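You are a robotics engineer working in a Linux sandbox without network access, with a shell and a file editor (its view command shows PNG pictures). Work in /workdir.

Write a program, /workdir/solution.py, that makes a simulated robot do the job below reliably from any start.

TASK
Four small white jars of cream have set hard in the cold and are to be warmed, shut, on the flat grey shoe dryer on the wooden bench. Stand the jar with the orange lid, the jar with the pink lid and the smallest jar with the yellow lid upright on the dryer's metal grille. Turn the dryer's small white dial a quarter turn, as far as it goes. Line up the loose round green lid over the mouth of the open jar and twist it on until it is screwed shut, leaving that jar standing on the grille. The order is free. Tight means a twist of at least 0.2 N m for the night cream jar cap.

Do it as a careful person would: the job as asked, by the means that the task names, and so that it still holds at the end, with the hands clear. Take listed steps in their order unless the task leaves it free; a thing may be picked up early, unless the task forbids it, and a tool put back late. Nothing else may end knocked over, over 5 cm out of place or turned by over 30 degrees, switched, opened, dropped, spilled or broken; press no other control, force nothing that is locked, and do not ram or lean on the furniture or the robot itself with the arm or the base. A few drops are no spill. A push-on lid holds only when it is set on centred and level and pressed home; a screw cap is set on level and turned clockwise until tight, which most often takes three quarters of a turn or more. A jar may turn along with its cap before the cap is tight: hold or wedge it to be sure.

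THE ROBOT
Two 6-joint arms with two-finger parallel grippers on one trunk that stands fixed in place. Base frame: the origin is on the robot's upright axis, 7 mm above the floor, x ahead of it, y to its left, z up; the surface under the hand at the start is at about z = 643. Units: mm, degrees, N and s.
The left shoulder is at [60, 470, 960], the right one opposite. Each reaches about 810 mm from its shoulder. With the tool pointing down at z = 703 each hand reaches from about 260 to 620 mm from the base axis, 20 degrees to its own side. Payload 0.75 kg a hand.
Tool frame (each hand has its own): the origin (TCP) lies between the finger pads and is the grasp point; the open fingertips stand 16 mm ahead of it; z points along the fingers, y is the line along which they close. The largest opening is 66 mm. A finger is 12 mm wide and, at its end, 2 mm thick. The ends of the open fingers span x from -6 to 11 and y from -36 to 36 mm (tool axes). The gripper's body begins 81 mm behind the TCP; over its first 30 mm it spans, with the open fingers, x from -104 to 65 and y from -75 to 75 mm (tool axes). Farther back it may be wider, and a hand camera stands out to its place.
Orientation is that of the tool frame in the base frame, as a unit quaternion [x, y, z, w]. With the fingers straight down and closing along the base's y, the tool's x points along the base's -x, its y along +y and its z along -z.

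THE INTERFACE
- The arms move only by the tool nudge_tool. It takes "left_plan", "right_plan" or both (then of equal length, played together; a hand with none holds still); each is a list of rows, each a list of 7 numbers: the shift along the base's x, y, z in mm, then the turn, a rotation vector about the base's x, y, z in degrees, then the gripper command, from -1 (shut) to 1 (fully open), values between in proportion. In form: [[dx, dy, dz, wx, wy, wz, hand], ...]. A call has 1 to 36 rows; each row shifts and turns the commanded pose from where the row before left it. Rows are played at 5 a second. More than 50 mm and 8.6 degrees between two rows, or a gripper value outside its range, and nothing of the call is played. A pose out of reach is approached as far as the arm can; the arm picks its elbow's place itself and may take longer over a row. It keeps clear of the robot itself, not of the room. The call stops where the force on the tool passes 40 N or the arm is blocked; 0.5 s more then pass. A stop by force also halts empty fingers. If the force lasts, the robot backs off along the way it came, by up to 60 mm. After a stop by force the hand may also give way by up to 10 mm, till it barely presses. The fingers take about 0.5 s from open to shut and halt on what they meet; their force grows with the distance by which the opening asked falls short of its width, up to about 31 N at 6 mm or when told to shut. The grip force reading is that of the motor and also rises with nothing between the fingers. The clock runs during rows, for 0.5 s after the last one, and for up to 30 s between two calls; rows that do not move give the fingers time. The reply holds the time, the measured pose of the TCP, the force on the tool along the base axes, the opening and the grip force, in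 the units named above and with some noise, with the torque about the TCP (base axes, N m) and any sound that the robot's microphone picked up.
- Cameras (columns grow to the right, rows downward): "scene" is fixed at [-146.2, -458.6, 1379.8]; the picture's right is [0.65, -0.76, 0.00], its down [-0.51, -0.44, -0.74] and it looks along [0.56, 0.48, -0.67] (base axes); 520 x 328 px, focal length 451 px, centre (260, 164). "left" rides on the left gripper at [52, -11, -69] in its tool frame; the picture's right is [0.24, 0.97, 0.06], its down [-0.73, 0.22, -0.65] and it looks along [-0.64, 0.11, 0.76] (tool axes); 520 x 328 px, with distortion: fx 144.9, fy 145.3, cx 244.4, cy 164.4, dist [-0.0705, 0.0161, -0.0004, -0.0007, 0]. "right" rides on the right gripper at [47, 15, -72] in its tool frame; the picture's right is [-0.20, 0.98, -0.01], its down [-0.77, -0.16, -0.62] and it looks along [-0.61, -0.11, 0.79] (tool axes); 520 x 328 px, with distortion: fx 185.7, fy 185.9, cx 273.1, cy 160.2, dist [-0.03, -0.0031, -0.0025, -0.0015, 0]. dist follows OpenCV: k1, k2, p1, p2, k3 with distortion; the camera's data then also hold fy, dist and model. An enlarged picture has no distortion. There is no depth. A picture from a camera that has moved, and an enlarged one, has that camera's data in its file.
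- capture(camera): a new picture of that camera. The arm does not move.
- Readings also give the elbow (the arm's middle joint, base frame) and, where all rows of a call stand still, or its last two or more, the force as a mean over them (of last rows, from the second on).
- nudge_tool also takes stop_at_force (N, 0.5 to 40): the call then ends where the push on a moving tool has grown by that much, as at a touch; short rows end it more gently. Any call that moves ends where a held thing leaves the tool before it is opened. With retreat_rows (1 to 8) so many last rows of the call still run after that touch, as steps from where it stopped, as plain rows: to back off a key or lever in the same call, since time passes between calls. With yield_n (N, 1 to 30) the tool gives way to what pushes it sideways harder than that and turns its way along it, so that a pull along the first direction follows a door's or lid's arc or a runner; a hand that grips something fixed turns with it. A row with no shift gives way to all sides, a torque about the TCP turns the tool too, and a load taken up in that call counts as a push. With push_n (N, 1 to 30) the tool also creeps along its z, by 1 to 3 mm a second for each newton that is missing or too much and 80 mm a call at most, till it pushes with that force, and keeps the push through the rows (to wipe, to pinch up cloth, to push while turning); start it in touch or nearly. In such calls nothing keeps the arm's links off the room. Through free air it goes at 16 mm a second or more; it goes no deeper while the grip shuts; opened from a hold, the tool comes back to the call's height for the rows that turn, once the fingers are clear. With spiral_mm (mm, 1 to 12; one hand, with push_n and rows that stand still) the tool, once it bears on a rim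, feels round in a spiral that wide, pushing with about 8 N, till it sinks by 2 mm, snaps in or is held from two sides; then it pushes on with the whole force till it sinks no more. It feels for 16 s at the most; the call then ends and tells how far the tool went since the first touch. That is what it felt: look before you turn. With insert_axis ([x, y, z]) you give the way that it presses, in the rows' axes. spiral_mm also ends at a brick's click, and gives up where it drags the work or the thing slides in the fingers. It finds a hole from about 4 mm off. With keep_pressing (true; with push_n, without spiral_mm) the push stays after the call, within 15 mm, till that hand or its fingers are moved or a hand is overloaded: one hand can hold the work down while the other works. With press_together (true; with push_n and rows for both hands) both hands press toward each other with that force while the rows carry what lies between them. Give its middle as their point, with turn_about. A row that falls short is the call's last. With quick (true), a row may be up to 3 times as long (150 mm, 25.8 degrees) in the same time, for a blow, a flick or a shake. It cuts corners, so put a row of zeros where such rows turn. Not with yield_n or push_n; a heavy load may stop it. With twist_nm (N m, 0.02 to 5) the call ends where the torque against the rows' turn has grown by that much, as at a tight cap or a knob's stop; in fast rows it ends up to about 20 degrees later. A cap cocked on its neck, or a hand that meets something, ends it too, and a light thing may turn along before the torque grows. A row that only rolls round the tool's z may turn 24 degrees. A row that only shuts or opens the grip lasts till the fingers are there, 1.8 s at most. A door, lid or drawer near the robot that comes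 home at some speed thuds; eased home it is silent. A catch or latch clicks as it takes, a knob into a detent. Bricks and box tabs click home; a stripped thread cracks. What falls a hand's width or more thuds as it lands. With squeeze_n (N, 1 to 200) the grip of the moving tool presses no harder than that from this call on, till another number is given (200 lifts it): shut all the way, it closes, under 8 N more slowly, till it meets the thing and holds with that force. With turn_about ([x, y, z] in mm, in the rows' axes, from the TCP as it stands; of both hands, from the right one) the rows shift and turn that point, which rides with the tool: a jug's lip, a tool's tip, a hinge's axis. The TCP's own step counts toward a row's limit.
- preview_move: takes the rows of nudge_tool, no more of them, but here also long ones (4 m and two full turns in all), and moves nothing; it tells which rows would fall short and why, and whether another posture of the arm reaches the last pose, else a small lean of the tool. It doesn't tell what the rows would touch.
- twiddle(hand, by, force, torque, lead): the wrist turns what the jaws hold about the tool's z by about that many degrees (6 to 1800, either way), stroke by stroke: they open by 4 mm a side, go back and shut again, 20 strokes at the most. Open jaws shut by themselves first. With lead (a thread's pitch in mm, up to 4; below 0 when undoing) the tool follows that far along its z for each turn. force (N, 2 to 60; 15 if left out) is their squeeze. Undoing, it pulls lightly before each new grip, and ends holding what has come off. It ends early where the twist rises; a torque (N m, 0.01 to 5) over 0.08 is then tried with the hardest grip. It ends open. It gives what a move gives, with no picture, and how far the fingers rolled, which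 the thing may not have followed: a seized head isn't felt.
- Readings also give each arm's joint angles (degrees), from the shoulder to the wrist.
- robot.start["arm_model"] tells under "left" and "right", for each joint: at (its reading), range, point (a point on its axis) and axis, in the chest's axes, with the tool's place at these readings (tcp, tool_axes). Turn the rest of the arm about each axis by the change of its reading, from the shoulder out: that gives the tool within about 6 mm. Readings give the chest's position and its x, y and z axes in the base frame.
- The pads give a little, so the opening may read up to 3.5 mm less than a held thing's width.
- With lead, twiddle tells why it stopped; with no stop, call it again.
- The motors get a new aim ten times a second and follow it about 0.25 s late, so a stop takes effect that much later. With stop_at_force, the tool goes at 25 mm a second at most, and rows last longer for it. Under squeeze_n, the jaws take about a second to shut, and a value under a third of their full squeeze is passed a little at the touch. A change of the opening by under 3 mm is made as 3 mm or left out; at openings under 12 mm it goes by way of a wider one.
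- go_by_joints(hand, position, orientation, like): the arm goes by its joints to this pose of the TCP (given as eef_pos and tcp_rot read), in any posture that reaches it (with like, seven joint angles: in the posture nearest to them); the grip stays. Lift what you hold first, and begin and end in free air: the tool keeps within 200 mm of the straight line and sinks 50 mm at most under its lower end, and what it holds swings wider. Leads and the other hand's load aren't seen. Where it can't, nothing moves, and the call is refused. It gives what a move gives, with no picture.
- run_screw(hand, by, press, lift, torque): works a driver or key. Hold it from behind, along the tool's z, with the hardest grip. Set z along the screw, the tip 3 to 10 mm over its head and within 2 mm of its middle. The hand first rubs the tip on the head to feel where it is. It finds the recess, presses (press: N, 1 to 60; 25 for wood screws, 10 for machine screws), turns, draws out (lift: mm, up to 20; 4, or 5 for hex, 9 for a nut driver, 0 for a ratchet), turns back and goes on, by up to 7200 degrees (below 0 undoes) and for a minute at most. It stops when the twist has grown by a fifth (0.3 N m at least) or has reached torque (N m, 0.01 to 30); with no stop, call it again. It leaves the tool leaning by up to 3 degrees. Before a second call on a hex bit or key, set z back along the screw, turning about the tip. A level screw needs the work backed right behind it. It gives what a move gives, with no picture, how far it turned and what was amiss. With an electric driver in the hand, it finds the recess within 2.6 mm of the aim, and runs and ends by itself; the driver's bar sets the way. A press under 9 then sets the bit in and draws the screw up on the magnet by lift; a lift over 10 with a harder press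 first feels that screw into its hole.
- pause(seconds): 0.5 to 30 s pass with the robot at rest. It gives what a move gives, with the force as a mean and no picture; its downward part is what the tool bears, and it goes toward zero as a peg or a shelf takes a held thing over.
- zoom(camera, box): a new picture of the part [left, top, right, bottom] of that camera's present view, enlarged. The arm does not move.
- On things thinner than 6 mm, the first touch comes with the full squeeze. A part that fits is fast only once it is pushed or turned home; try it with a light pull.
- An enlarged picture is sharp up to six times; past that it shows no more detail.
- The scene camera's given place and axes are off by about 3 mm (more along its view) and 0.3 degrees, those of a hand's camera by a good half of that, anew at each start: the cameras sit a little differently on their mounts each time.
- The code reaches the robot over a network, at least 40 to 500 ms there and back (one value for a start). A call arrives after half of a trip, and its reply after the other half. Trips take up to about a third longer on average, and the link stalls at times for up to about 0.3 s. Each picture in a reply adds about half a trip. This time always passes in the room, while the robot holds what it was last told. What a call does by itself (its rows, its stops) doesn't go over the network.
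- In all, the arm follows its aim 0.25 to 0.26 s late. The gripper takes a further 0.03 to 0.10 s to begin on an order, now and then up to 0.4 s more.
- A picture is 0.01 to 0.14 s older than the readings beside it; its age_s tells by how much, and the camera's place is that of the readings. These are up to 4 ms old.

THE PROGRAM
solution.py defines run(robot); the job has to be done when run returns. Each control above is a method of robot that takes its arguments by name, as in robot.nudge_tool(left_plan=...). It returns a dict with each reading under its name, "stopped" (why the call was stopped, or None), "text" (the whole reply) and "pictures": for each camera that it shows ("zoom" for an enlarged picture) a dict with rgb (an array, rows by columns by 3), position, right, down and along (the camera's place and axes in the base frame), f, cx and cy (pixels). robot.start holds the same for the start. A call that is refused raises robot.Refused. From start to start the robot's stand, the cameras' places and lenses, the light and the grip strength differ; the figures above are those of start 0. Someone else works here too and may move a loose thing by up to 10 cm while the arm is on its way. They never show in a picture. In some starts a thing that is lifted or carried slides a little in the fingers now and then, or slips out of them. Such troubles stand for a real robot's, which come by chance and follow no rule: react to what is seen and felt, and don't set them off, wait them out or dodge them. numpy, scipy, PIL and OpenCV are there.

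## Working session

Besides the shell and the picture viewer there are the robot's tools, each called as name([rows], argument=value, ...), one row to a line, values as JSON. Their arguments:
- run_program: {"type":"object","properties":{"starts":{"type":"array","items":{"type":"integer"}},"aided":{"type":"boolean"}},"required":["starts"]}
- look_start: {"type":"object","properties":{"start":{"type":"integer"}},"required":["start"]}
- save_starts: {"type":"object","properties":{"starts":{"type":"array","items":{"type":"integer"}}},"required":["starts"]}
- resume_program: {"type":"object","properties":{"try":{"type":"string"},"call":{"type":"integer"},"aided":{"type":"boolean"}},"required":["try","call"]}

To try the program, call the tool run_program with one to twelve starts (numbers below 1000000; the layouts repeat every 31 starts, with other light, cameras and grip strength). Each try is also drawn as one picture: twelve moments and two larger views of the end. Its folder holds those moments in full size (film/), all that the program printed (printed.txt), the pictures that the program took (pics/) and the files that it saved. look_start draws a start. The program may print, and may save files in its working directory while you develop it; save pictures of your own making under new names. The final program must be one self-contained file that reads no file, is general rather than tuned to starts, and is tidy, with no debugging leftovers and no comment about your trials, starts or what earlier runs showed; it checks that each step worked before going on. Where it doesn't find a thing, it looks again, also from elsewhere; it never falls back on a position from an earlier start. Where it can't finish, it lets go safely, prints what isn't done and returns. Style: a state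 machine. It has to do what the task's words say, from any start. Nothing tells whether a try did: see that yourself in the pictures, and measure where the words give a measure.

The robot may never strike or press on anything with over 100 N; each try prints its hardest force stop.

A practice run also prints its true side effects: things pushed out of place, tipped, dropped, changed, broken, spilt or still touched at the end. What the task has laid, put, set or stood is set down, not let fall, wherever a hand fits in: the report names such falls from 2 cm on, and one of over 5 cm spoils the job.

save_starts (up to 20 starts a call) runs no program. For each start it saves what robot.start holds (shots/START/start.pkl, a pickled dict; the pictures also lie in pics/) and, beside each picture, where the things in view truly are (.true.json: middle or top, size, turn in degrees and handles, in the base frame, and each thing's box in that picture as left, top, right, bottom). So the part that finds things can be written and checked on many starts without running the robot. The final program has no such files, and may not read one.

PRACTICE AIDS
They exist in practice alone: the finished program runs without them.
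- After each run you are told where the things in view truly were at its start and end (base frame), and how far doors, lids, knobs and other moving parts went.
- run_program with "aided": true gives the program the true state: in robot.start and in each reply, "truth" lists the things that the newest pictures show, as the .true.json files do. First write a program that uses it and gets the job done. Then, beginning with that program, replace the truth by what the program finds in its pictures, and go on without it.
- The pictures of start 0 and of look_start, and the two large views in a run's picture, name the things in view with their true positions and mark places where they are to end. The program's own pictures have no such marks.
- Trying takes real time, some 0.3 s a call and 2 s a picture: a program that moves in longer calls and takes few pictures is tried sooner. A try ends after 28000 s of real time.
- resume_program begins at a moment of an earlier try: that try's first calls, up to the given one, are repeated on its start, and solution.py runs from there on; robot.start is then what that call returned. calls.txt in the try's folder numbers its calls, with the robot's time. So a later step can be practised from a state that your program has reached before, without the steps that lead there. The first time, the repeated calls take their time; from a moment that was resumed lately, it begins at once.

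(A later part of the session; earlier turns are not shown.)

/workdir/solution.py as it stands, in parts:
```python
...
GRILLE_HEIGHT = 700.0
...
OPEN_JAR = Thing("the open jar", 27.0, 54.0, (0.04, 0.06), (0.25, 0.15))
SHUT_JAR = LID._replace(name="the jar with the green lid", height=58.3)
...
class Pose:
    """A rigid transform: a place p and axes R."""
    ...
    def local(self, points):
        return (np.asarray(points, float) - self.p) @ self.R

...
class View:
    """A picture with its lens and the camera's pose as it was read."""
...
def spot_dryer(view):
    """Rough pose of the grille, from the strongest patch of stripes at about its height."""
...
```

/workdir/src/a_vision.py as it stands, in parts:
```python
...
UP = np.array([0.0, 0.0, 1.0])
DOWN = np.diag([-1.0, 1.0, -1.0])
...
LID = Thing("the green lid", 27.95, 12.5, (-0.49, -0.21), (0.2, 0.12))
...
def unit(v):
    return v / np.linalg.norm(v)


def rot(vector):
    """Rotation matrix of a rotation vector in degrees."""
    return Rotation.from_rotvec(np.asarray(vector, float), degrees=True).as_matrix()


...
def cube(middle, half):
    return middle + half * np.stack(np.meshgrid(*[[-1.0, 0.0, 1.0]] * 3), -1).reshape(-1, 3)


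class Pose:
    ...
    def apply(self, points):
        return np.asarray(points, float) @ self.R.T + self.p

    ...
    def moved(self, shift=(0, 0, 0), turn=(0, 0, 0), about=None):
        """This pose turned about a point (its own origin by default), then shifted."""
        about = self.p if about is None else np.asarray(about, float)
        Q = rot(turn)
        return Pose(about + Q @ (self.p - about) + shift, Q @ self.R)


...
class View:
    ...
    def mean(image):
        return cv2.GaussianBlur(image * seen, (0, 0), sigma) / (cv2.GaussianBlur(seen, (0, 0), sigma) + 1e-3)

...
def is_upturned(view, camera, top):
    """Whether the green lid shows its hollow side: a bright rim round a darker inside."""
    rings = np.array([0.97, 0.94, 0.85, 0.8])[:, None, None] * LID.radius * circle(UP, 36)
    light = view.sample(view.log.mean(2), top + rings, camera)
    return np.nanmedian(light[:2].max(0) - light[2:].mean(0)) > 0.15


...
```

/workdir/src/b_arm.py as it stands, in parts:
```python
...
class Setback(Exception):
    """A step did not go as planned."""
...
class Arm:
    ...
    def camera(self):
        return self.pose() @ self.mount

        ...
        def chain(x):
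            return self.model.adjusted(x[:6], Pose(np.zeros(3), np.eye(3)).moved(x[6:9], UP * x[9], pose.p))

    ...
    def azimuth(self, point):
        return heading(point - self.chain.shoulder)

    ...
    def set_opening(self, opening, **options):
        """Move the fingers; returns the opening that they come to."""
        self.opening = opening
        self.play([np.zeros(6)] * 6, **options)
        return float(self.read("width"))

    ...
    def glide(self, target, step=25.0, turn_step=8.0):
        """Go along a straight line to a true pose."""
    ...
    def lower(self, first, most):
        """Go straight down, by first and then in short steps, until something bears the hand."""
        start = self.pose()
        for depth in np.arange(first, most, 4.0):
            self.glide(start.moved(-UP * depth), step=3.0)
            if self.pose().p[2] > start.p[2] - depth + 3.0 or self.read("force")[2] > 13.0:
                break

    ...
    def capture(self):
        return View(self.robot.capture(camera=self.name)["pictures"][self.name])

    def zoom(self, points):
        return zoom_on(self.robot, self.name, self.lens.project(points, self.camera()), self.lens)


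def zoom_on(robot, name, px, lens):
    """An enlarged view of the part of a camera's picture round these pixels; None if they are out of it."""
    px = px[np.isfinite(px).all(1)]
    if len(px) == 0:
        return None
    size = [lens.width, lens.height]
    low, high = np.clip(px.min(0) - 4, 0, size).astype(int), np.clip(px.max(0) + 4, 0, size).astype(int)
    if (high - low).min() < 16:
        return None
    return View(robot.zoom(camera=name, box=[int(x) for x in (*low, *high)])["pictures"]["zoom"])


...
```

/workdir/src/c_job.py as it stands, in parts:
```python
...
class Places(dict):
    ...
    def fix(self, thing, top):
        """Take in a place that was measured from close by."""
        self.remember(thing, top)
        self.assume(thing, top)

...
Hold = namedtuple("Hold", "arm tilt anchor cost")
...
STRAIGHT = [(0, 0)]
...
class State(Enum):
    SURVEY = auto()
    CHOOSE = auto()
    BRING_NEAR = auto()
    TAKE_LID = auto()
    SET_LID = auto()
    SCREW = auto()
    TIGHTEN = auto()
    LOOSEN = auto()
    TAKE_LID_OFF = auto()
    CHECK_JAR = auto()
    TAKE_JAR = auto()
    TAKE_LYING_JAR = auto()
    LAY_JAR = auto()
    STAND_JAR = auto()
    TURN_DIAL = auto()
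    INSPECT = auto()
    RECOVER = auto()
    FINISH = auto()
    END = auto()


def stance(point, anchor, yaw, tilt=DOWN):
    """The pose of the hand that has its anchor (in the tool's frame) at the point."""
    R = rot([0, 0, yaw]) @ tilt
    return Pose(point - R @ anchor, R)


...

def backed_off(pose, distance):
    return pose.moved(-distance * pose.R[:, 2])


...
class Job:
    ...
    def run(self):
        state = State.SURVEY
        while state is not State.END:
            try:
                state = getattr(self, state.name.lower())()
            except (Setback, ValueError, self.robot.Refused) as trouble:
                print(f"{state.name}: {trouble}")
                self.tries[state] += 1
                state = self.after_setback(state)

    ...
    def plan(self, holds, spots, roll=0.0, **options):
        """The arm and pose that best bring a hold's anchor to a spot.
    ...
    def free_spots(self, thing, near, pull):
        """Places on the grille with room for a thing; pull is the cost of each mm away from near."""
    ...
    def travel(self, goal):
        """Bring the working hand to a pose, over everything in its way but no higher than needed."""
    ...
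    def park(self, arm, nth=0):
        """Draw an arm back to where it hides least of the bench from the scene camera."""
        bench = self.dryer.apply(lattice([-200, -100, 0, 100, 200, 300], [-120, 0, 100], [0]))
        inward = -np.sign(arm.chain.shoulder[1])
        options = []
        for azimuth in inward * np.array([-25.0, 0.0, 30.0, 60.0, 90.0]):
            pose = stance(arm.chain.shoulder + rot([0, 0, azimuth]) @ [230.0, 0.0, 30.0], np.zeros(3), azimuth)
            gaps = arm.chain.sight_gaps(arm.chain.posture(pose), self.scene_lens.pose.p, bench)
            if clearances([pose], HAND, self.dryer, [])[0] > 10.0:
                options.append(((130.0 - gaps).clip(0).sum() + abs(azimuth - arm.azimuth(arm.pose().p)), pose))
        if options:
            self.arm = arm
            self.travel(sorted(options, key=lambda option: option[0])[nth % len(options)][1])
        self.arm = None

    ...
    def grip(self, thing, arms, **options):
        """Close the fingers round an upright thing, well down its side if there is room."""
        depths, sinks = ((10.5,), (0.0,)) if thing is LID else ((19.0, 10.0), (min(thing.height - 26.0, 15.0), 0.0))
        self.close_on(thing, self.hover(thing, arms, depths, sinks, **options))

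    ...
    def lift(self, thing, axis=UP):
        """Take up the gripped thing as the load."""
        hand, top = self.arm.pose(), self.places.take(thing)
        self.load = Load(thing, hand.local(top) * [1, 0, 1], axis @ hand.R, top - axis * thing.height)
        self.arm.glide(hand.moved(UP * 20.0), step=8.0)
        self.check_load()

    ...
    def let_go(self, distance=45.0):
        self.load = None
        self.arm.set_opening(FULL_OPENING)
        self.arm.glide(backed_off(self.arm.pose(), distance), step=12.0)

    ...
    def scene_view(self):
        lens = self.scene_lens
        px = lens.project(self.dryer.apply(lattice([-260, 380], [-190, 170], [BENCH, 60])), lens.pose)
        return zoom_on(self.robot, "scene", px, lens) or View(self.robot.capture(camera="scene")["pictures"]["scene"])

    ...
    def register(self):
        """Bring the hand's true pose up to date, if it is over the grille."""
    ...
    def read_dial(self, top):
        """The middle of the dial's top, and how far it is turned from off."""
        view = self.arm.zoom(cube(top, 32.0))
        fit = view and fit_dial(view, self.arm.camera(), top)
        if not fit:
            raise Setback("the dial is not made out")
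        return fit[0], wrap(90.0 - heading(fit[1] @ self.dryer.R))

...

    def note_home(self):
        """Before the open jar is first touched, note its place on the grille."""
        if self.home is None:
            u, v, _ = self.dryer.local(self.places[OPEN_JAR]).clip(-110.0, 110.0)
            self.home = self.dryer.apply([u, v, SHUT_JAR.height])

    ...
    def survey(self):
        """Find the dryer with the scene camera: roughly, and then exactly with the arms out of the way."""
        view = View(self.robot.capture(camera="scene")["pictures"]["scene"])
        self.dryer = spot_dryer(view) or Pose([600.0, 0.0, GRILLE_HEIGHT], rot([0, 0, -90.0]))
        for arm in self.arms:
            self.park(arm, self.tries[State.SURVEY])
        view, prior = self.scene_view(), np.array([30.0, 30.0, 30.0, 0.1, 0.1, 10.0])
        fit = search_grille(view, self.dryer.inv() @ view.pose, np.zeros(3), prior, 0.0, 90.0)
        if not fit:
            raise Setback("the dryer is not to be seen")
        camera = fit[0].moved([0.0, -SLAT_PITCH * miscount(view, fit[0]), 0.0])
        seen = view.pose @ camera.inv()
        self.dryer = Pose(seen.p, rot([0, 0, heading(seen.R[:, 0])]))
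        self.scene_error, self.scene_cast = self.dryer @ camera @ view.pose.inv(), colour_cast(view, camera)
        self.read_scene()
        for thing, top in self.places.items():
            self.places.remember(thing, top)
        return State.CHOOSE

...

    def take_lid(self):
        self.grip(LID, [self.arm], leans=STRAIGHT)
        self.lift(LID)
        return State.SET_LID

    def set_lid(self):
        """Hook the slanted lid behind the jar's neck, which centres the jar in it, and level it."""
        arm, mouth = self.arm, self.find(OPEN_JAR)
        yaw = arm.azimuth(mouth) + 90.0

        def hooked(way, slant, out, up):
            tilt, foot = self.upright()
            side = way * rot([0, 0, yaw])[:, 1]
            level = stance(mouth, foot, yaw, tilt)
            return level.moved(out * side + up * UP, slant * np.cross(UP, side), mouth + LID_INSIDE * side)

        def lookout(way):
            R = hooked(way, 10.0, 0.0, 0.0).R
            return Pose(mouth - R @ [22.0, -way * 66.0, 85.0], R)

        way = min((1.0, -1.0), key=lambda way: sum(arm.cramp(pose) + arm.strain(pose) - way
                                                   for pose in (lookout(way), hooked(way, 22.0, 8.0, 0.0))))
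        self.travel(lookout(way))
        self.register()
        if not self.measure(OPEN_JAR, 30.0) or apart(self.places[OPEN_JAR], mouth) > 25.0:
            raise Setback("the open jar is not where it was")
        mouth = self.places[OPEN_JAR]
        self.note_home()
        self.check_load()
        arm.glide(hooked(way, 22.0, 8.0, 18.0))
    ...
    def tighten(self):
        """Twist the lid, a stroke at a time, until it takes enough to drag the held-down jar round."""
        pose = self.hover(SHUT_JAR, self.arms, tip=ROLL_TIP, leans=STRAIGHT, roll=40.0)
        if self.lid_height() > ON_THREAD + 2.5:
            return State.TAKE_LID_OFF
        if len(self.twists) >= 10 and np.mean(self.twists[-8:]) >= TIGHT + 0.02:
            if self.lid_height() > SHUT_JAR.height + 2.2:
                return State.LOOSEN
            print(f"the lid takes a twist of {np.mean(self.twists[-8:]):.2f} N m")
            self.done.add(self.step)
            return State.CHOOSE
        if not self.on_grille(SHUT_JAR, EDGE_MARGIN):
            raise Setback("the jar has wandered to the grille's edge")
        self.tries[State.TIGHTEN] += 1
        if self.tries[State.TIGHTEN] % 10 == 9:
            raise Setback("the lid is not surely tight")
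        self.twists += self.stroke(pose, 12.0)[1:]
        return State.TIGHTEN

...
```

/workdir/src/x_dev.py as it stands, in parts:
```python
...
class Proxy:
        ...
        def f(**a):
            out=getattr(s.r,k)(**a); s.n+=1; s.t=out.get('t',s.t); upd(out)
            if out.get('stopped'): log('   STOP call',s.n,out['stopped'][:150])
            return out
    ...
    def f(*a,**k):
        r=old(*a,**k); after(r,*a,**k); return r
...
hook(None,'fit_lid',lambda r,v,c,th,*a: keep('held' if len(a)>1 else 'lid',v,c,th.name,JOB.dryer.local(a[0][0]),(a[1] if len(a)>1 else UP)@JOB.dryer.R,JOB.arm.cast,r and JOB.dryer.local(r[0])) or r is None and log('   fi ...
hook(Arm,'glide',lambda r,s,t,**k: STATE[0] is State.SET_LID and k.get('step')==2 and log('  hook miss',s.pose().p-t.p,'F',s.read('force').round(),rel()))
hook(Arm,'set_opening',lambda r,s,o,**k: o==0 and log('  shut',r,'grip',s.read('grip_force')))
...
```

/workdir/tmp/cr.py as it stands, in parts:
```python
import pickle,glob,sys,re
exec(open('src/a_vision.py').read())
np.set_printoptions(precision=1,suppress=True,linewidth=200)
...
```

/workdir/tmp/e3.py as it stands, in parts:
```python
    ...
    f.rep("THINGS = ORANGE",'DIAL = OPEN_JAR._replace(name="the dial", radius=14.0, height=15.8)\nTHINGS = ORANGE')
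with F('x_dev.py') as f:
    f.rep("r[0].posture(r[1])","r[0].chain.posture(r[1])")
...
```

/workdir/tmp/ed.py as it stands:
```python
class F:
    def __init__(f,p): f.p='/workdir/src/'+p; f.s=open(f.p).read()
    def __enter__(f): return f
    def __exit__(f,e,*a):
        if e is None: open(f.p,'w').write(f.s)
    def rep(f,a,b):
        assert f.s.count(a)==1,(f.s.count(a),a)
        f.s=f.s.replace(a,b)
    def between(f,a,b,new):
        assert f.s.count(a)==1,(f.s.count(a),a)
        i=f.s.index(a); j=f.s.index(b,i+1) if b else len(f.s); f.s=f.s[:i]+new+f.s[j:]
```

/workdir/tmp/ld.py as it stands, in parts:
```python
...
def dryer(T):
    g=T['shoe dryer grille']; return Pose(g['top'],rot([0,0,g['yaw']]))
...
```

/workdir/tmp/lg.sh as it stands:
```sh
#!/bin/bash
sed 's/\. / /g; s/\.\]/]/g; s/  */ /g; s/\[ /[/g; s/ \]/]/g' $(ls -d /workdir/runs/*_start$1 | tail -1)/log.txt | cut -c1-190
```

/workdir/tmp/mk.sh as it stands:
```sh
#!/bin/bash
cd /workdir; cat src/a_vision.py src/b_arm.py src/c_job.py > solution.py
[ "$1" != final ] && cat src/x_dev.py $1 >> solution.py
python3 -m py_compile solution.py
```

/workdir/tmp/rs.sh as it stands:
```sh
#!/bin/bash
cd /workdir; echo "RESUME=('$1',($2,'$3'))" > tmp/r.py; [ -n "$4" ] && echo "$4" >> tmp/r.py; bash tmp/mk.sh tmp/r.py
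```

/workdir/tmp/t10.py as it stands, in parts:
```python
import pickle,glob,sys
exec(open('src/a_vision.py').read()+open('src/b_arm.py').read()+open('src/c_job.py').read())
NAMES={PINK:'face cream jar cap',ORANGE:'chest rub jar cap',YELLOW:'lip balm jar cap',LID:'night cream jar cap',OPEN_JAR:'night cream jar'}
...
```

```bash
cd /workdir/tmp; cat > e1.py <<'E'
from ed import F
with F('a_vision.py') as f:
    f.rep("light[2:].mean(0)) > 0.15","light[2:].mean(0)) > 0.3")
with F('c_job.py') as f:
    f.rep("    TAKE_LID = auto()\n","    TAKE_LID = auto()\n    TURN_LID_OVER = auto()\n")
    f.between("    def take_lid(self):","    def set_lid(self):",'''    def take_lid(self):
        arm = self.arm
        self.grip(LID, [arm], leans=STRAIGHT)
        view = arm.zoom(cube(self.places[LID], LID.radius))
        if view and is_upturned(view, arm.camera(), self.places[LID]):
            self.let_go()
            return State.TURN_LID_OVER
        self.lift(LID)
        return State.SET_LID

    def turn_lid_over(self):
        """Take the upturned lid aslant, stand it on its rim, and ease it over between loose fingers."""
        self.grip(LID, self.arms, leans=[(36, 0)])
        self.lift(LID)
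        arm, (_, top, axis, origin) = self.arm, self.load
        spots = [(point + UP * (LID.radius + 12.0), cost) for point, cost in self.free_spots(LID, origin, 0.05)]
        pose = self.plan([Hold(arm, rot([0, 40.0, 0]) @ DOWN, top + 20.0 * axis, 0.0)], spots)[1]
        self.travel(pose.moved(UP * 10.0))
        self.register()
        arm.lower(14.0, 40.0)
        arm.set_opening(0.0, squeeze_n=6)
        start, way = arm.pose(), unit(pose.R @ axis * [1, 1, 0])
        for angle in np.radians([20.0, 40.0, 60.0]):
            arm.glide(start.moved(LID.radius * (way * 1.3 * math.sin(angle) + UP * (math.cos(angle) - 1))), step=3.0)
        self.places.fix(LID, np.r_[arm.pose().apply(top)[:2], self.dryer.p[2] + LID.height])
        self.let_go()
        return State.CHOOSE

''')
with F('x_dev.py') as f:
    f.rep("STATE[0] is State.SET_LID and k.get('step')==2 and","(STATE[0] is State.SET_LID and k.get('step')==2 or STATE[0] is State.TURN_LID_OVER and k.get('step')==3) and")
E
python3 e1.py; cd ..; bash tmp/rs.sh 041_start128 236 TAKE_LID
```

```text
(no output)
```

resume_program(try="041_start128", call=236, aided=true)

```text
start 128: the program ran to its end; ended at 575 s after 260 calls; force stops 1, the hardest at 40 N; side effects: none; picture: runs/045_start128/film.png
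truly, at the start (base frame, mm): chest rub jar middle [343.0, -392.0, 669.0], turned -166.0 degrees; shoe dryer grille top [476.0, -107.0, 694.0], turned -93.0 degrees; lip balm jar middle [432.0, -407.0, 658.0], turned -169.0 degrees; face cream jar middle [362.0, 90.0, 668.0], turned 160.0 degrees; shoe dryer dial middle [356.0, -286.0, 743.0], turned to 0.0 degrees (shut 0.0, open 90.0); night cream jar middle [385.0, -22.0, 721.0], turned 177.0 degrees; face cream jar cap middle [362.0, 90.0, 690.0], turned 160.0 degrees; chest rub jar cap middle [343.0, -392.0, 692.0], turned -166.0 degrees; shoe polisher switch middle [359.0, -571.0, 734.0], slid to -0.0 (shut 0.0, open 12.0); lip balm jar cap middle [432.0, -407.0, 670.0], turned -169.0 degrees; rubber duck middle [619.0, 73.0, 681.0], turned -159.0 degrees; shoe polisher middle [430.0, -675.0, 744.0], turned -93.0 degrees; night cream jar cap middle [376.0, -192.0, 700.0], turned 177.0 degrees; shoe dryer plug middle [684.0, -399.0, 844.0], turned -93.0 degrees; shoe dryer middle [474.0, -142.0, 689.0], turned -93.0 degrees; shoe dryer cord middle [660.0, -382.0, 700.0]
truly, at the end (base frame, mm): chest rub jar middle [447.0, -165.0, 719.0], turned 166.0 degrees; shoe dryer grille top [477.0, -106.0, 694.0], turned -93.0 degrees; lip balm jar middle [526.0, -208.0, 708.0], turned -70.0 degrees; face cream jar middle [479.0, -10.0, 718.0], turned -140.0 degrees; shoe dryer dial middle [356.0, -284.0, 743.0], turned to 90.0 degrees (shut 0.0, open 90.0); night cream jar middle [376.0, -38.0, 721.0], turned 25.0 degrees; shoe polisher switch middle [359.0, -571.0, 734.0], slid to -0.0 (shut 0.0, open 12.0); shoe polisher middle [430.0, -675.0, 744.0], turned -93.0 degrees; polisher brush middle [426.0,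 -750.0, 779.0], turned to 0.0 degrees (shut 0.0, open 360.0); shoe dryer plug middle [684.0, -399.0, 844.0], turned -93.0 degrees; chest rub jar cap middle [447.0, -165.0, 742.0], turned 166.0 degrees; night cream jar cap middle [376.0, -38.0, 745.0], turned -70.0 degrees; lip balm jar cap middle [526.0, -208.0, 720.0], turned -70.0 degrees
truly, parts that move: shoe dryer dial turns from 0 (shut) to 90 (open) degrees: 0 at the start, 0 to 90 on the way, 90 at the end; shoe polisher switch slides from 0 (shut) to 12 (open) mm: -0 at the start, -0 to -0 on the way, -0 at the end; polisher brush turns from 0 (shut) to 360 (open) degrees: 0 at the start, 0 to 0 on the way, 0 at the end
a stroke ends early: stopped in row 5 (right hand): the force on the tool passed its limit at 40 N (the readings are from after the stop); the commanded pose is now the measured one
the lid takes a twist of 0.26 N m
```

```bash
cd /workdir; bash tmp/lg.sh 128 | grep -v "correct\|noted\|lying spot" | head -48 | cut -c1-140
```

```text
== TAKE_LID call 236 t 0 cpu 1
 plan right [-1 -106 26] lean 0 q [48 47 85 6 49 -5] gap 10.0
 measure green [1.4 -108.5 11.8] err [0.7 -0.4 -0.5]
 measure green [0.4 -108.2 12.6] err [-0.3 -0.1 0.4]
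 shut 55.0 grip 33.2
== TURN_LID_OVER call 248 t 282.1 cpu 1
 plan right [0 -109 27] lean 36 q [62 48 93 -46 49 117] gap 7.0
 measure green [2.5 -105.7 12.5] err [2.9 -0.5 0.3]
 measure green [4 -104.6 10.6] err [4.5 0.6 -1.7]
 shut 55.0 grip 32.7
 load [4.1 -0.1 4.5] [-33.6 -0.1 -46.1] w 55.0 z 24.7 err [2.3 0.6 -0.5]
 plan right [49 -96 36] lean 40 q [59 50 89 -40 63 -51] gap 18.0
 hook miss [-0.2 -1.3 1.1] F [-8 -11 8] jar [-80 -94] cap [57 -88 30] t104 rel 317
 hook miss [-0.3 -1.2 3.3] F [-12 -18 16] jar [-80 -94] cap [57 -88 28] t103 rel 317
 shut 55.7 grip 8.9
 hook miss [3 -1.5 -0.4] F [-8 -16 11] jar [-80 -94] cap [49 -95 28] t85 rel 308
 hook miss [-1 1.6 -1.1] F [-6 -15 7] jar [-80 -94] cap [39 -107 25] t51 rel 294
 hook miss [-0.9 -0.9 -1.8] F [-7 -16 8] jar [-80 -94] cap [34 -114 18] t29 rel 287
 MOVED night cream jar cap [40 -116 18] to [40 -117 6] tilt 0 call 275
== BRING_NEAR call 276 t 320.5 cpu 3
 plan right [-82 -95 70] lean 8 q [52 49 69 5 54 -5] gap 35.0
 measure open [-79.6 -95.8 55.2] err [0.6 -1.5 1.2]
 measure open [-79.4 -95.8 54.8] err [0.7 -1.4 0.8]
 plan right [31 -115 26] lean 0 q [46 43 94 5 44 -15] gap 10.0
 measure green [35.3 -116.5 13] err [1.2 -1.2 0.7]
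 measure green [34.8 -116.5 12.6] err [0.7 -1.1 0.4]
 shut 55.2 grip 33.2
 load [3.9 0 7.2] [-0.1 0 -57] w 55.2 z 28.1 err [1.6 -0.6 -0.1]
 plan right [17 -105 30] lean 0 q [46 45 89 6 47 -15] gap 14.0
 load [3.8 0.1 6.9] [-0.1 0 -57] w 55.2 z 37.9 err [1.8 -1 -0.4]
 measure green [21.1 -105.9 12.2] err [1.6 -0.8 -0.1]
== TAKE_LID call 312 t 357.9 cpu 6
 plan right [18 -104 26] lean 0 q [46 45 89 6 47 -15] gap 10.0
 measure green [20.8 -105.4 11.6] err [1.2 -0.2 -0.6]
 measure green [20.5 -106.2 12.3] err [1 -1 0.1]
 shut 55.2 grip 32.7
 load [2.9 0.1 6.4] [-0.1 -0.2 -57] w 55.2 z 25.8 err [1.1 -1.1 -1.5]
== SET_LID call 327 t 370.8 cpu 6
 measure open [-78.4 -94.5 55.5] err [1.7 -0.2 1.5]
 load [2.8 0.1 6.8] [-0.1 -0.2 -57] w 55.2 z 120.7 err [2.7 -0.3 -1.6]
 hook miss [0.3 0.8 3.3] F [-12 -15 4] jar [-83 -92] cap [-81 -93 69] t23 rel 200
 hook miss [-0.9 0.9 0] F [-13 -16 3] jar [-84 -93] cap [-83 -92 62] t15 rel 200
 hook miss [-0 -0.2 0.3] F [-15 -18 4] jar [-84 -93] cap [-84 -91 59] t8 rel 200
 hook miss [0 -1 0.4] F [-16 -20 4] jar [-84 -92] cap [-84 -91 57] t3 rel 199
 hook miss [0.4 -0.2 -0.4] F [-16 -22 3] jar [-84 -91] cap [-84 -91 54] t0 rel 196
 load [2.5 0.1 6.7] [-0.1 -0.2 -57] w 55.2 z 59.1 err [1.2 -0 -1.1]
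== SCREW call 350 t 393.7 cpu 7
 turned jar [-86 -96] cap [-86 -95 53] t3 rel 47
```

```bash
cd /workdir/tmp; cat > e1.py <<'E'
from ed import F
with F('c_job.py') as f:
    f.rep("top + 20.0 * axis, 0.0)]","top + LID.radius * axis, 0.0)]")
    f.rep('''def backed_off(pose''','''def drawn_back(arm, azimuth):
    """The pose of a hand that waits high up and near its shoulder."""
    return stance(arm.chain.shoulder + rot([0, 0, azimuth]) @ [230.0, 0.0, 30.0], np.zeros(3), azimuth)


def backed_off(pose''')
    f.rep("            pose = stance(arm.chain.shoulder + rot([0, 0, azimuth]) @ [230.0, 0.0, 30.0], np.zeros(3), azimuth)\n","            pose = drawn_back(arm, azimuth)\n")
    f.rep('''        view = View(self.robot.capture(camera="scene")["pictures"]["scene"])
        self.dryer = spot_dryer(view) or Pose([600.0, 0.0, GRILLE_HEIGHT], rot([0, 0, -90.0]))
''','''        self.dryer = spot_dryer(capture(self.robot, "scene")) or self.dryer
        if self.dryer is None:
            for arm in self.arms:
                arm.glide(drawn_back(arm, arm.azimuth(arm.pose().p) / 2))
            raise Setback("the dryer is not to be seen")
''')
    f.rep('''        if not fit:
            raise Setback("the dryer is not to be seen")''','''        if not fit:
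            raise Setback("the grille's slats are not made out")''')
    f.rep('''or View(self.robot.capture(camera="scene")["pictures"]["scene"])''','''or capture(self.robot, "scene")''')
    f.rep("except (Setback, ValueError, self.robot.Refused)","except (Setback, ValueError, LookupError, self.robot.Refused)")
    f.rep('''    def note_home(self):
        """Before the open jar is first touched, note its place on the grille."""
        if self.home is None:
            u, v, _ = self.dryer.local(self.places[OPEN_JAR]).clip(-110.0, 110.0)''','''    def note_home(self, jar=OPEN_JAR):
        """Before the jar that is to be shut is first touched, note its place on the grille."""
        if self.home is None:
            u, v, _ = self.dryer.local(self.places[jar]).clip(-110.0, 110.0)''')
    f.rep('''leans=STRAIGHT, roll=40.0)
''','''leans=STRAIGHT, roll=40.0)
        self.note_home(SHUT_JAR)
''')
with F('b_arm.py') as f:
    f.rep('''        return View(self.robot.capture(camera=self.name)["pictures"][self.name])
''','''        return capture(self.robot, self.name)
''')
    f.rep('''def zoom_on(robot''','''def capture(robot, name):
    return View(robot.capture(camera=name)["pictures"][name])


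def zoom_on(robot''')
E
python3 e1.py; cd ..; bash tmp/mk.sh final; awk 'length>120' solution.py; wc solution.py; python3 -m pyflakes solution.py 2>&1 | head; grep -n "truth\|open(\|pickle" solution.py
```

```text
 1928 11020 91404 solution.py
python3.13: No module named pyflakes
```

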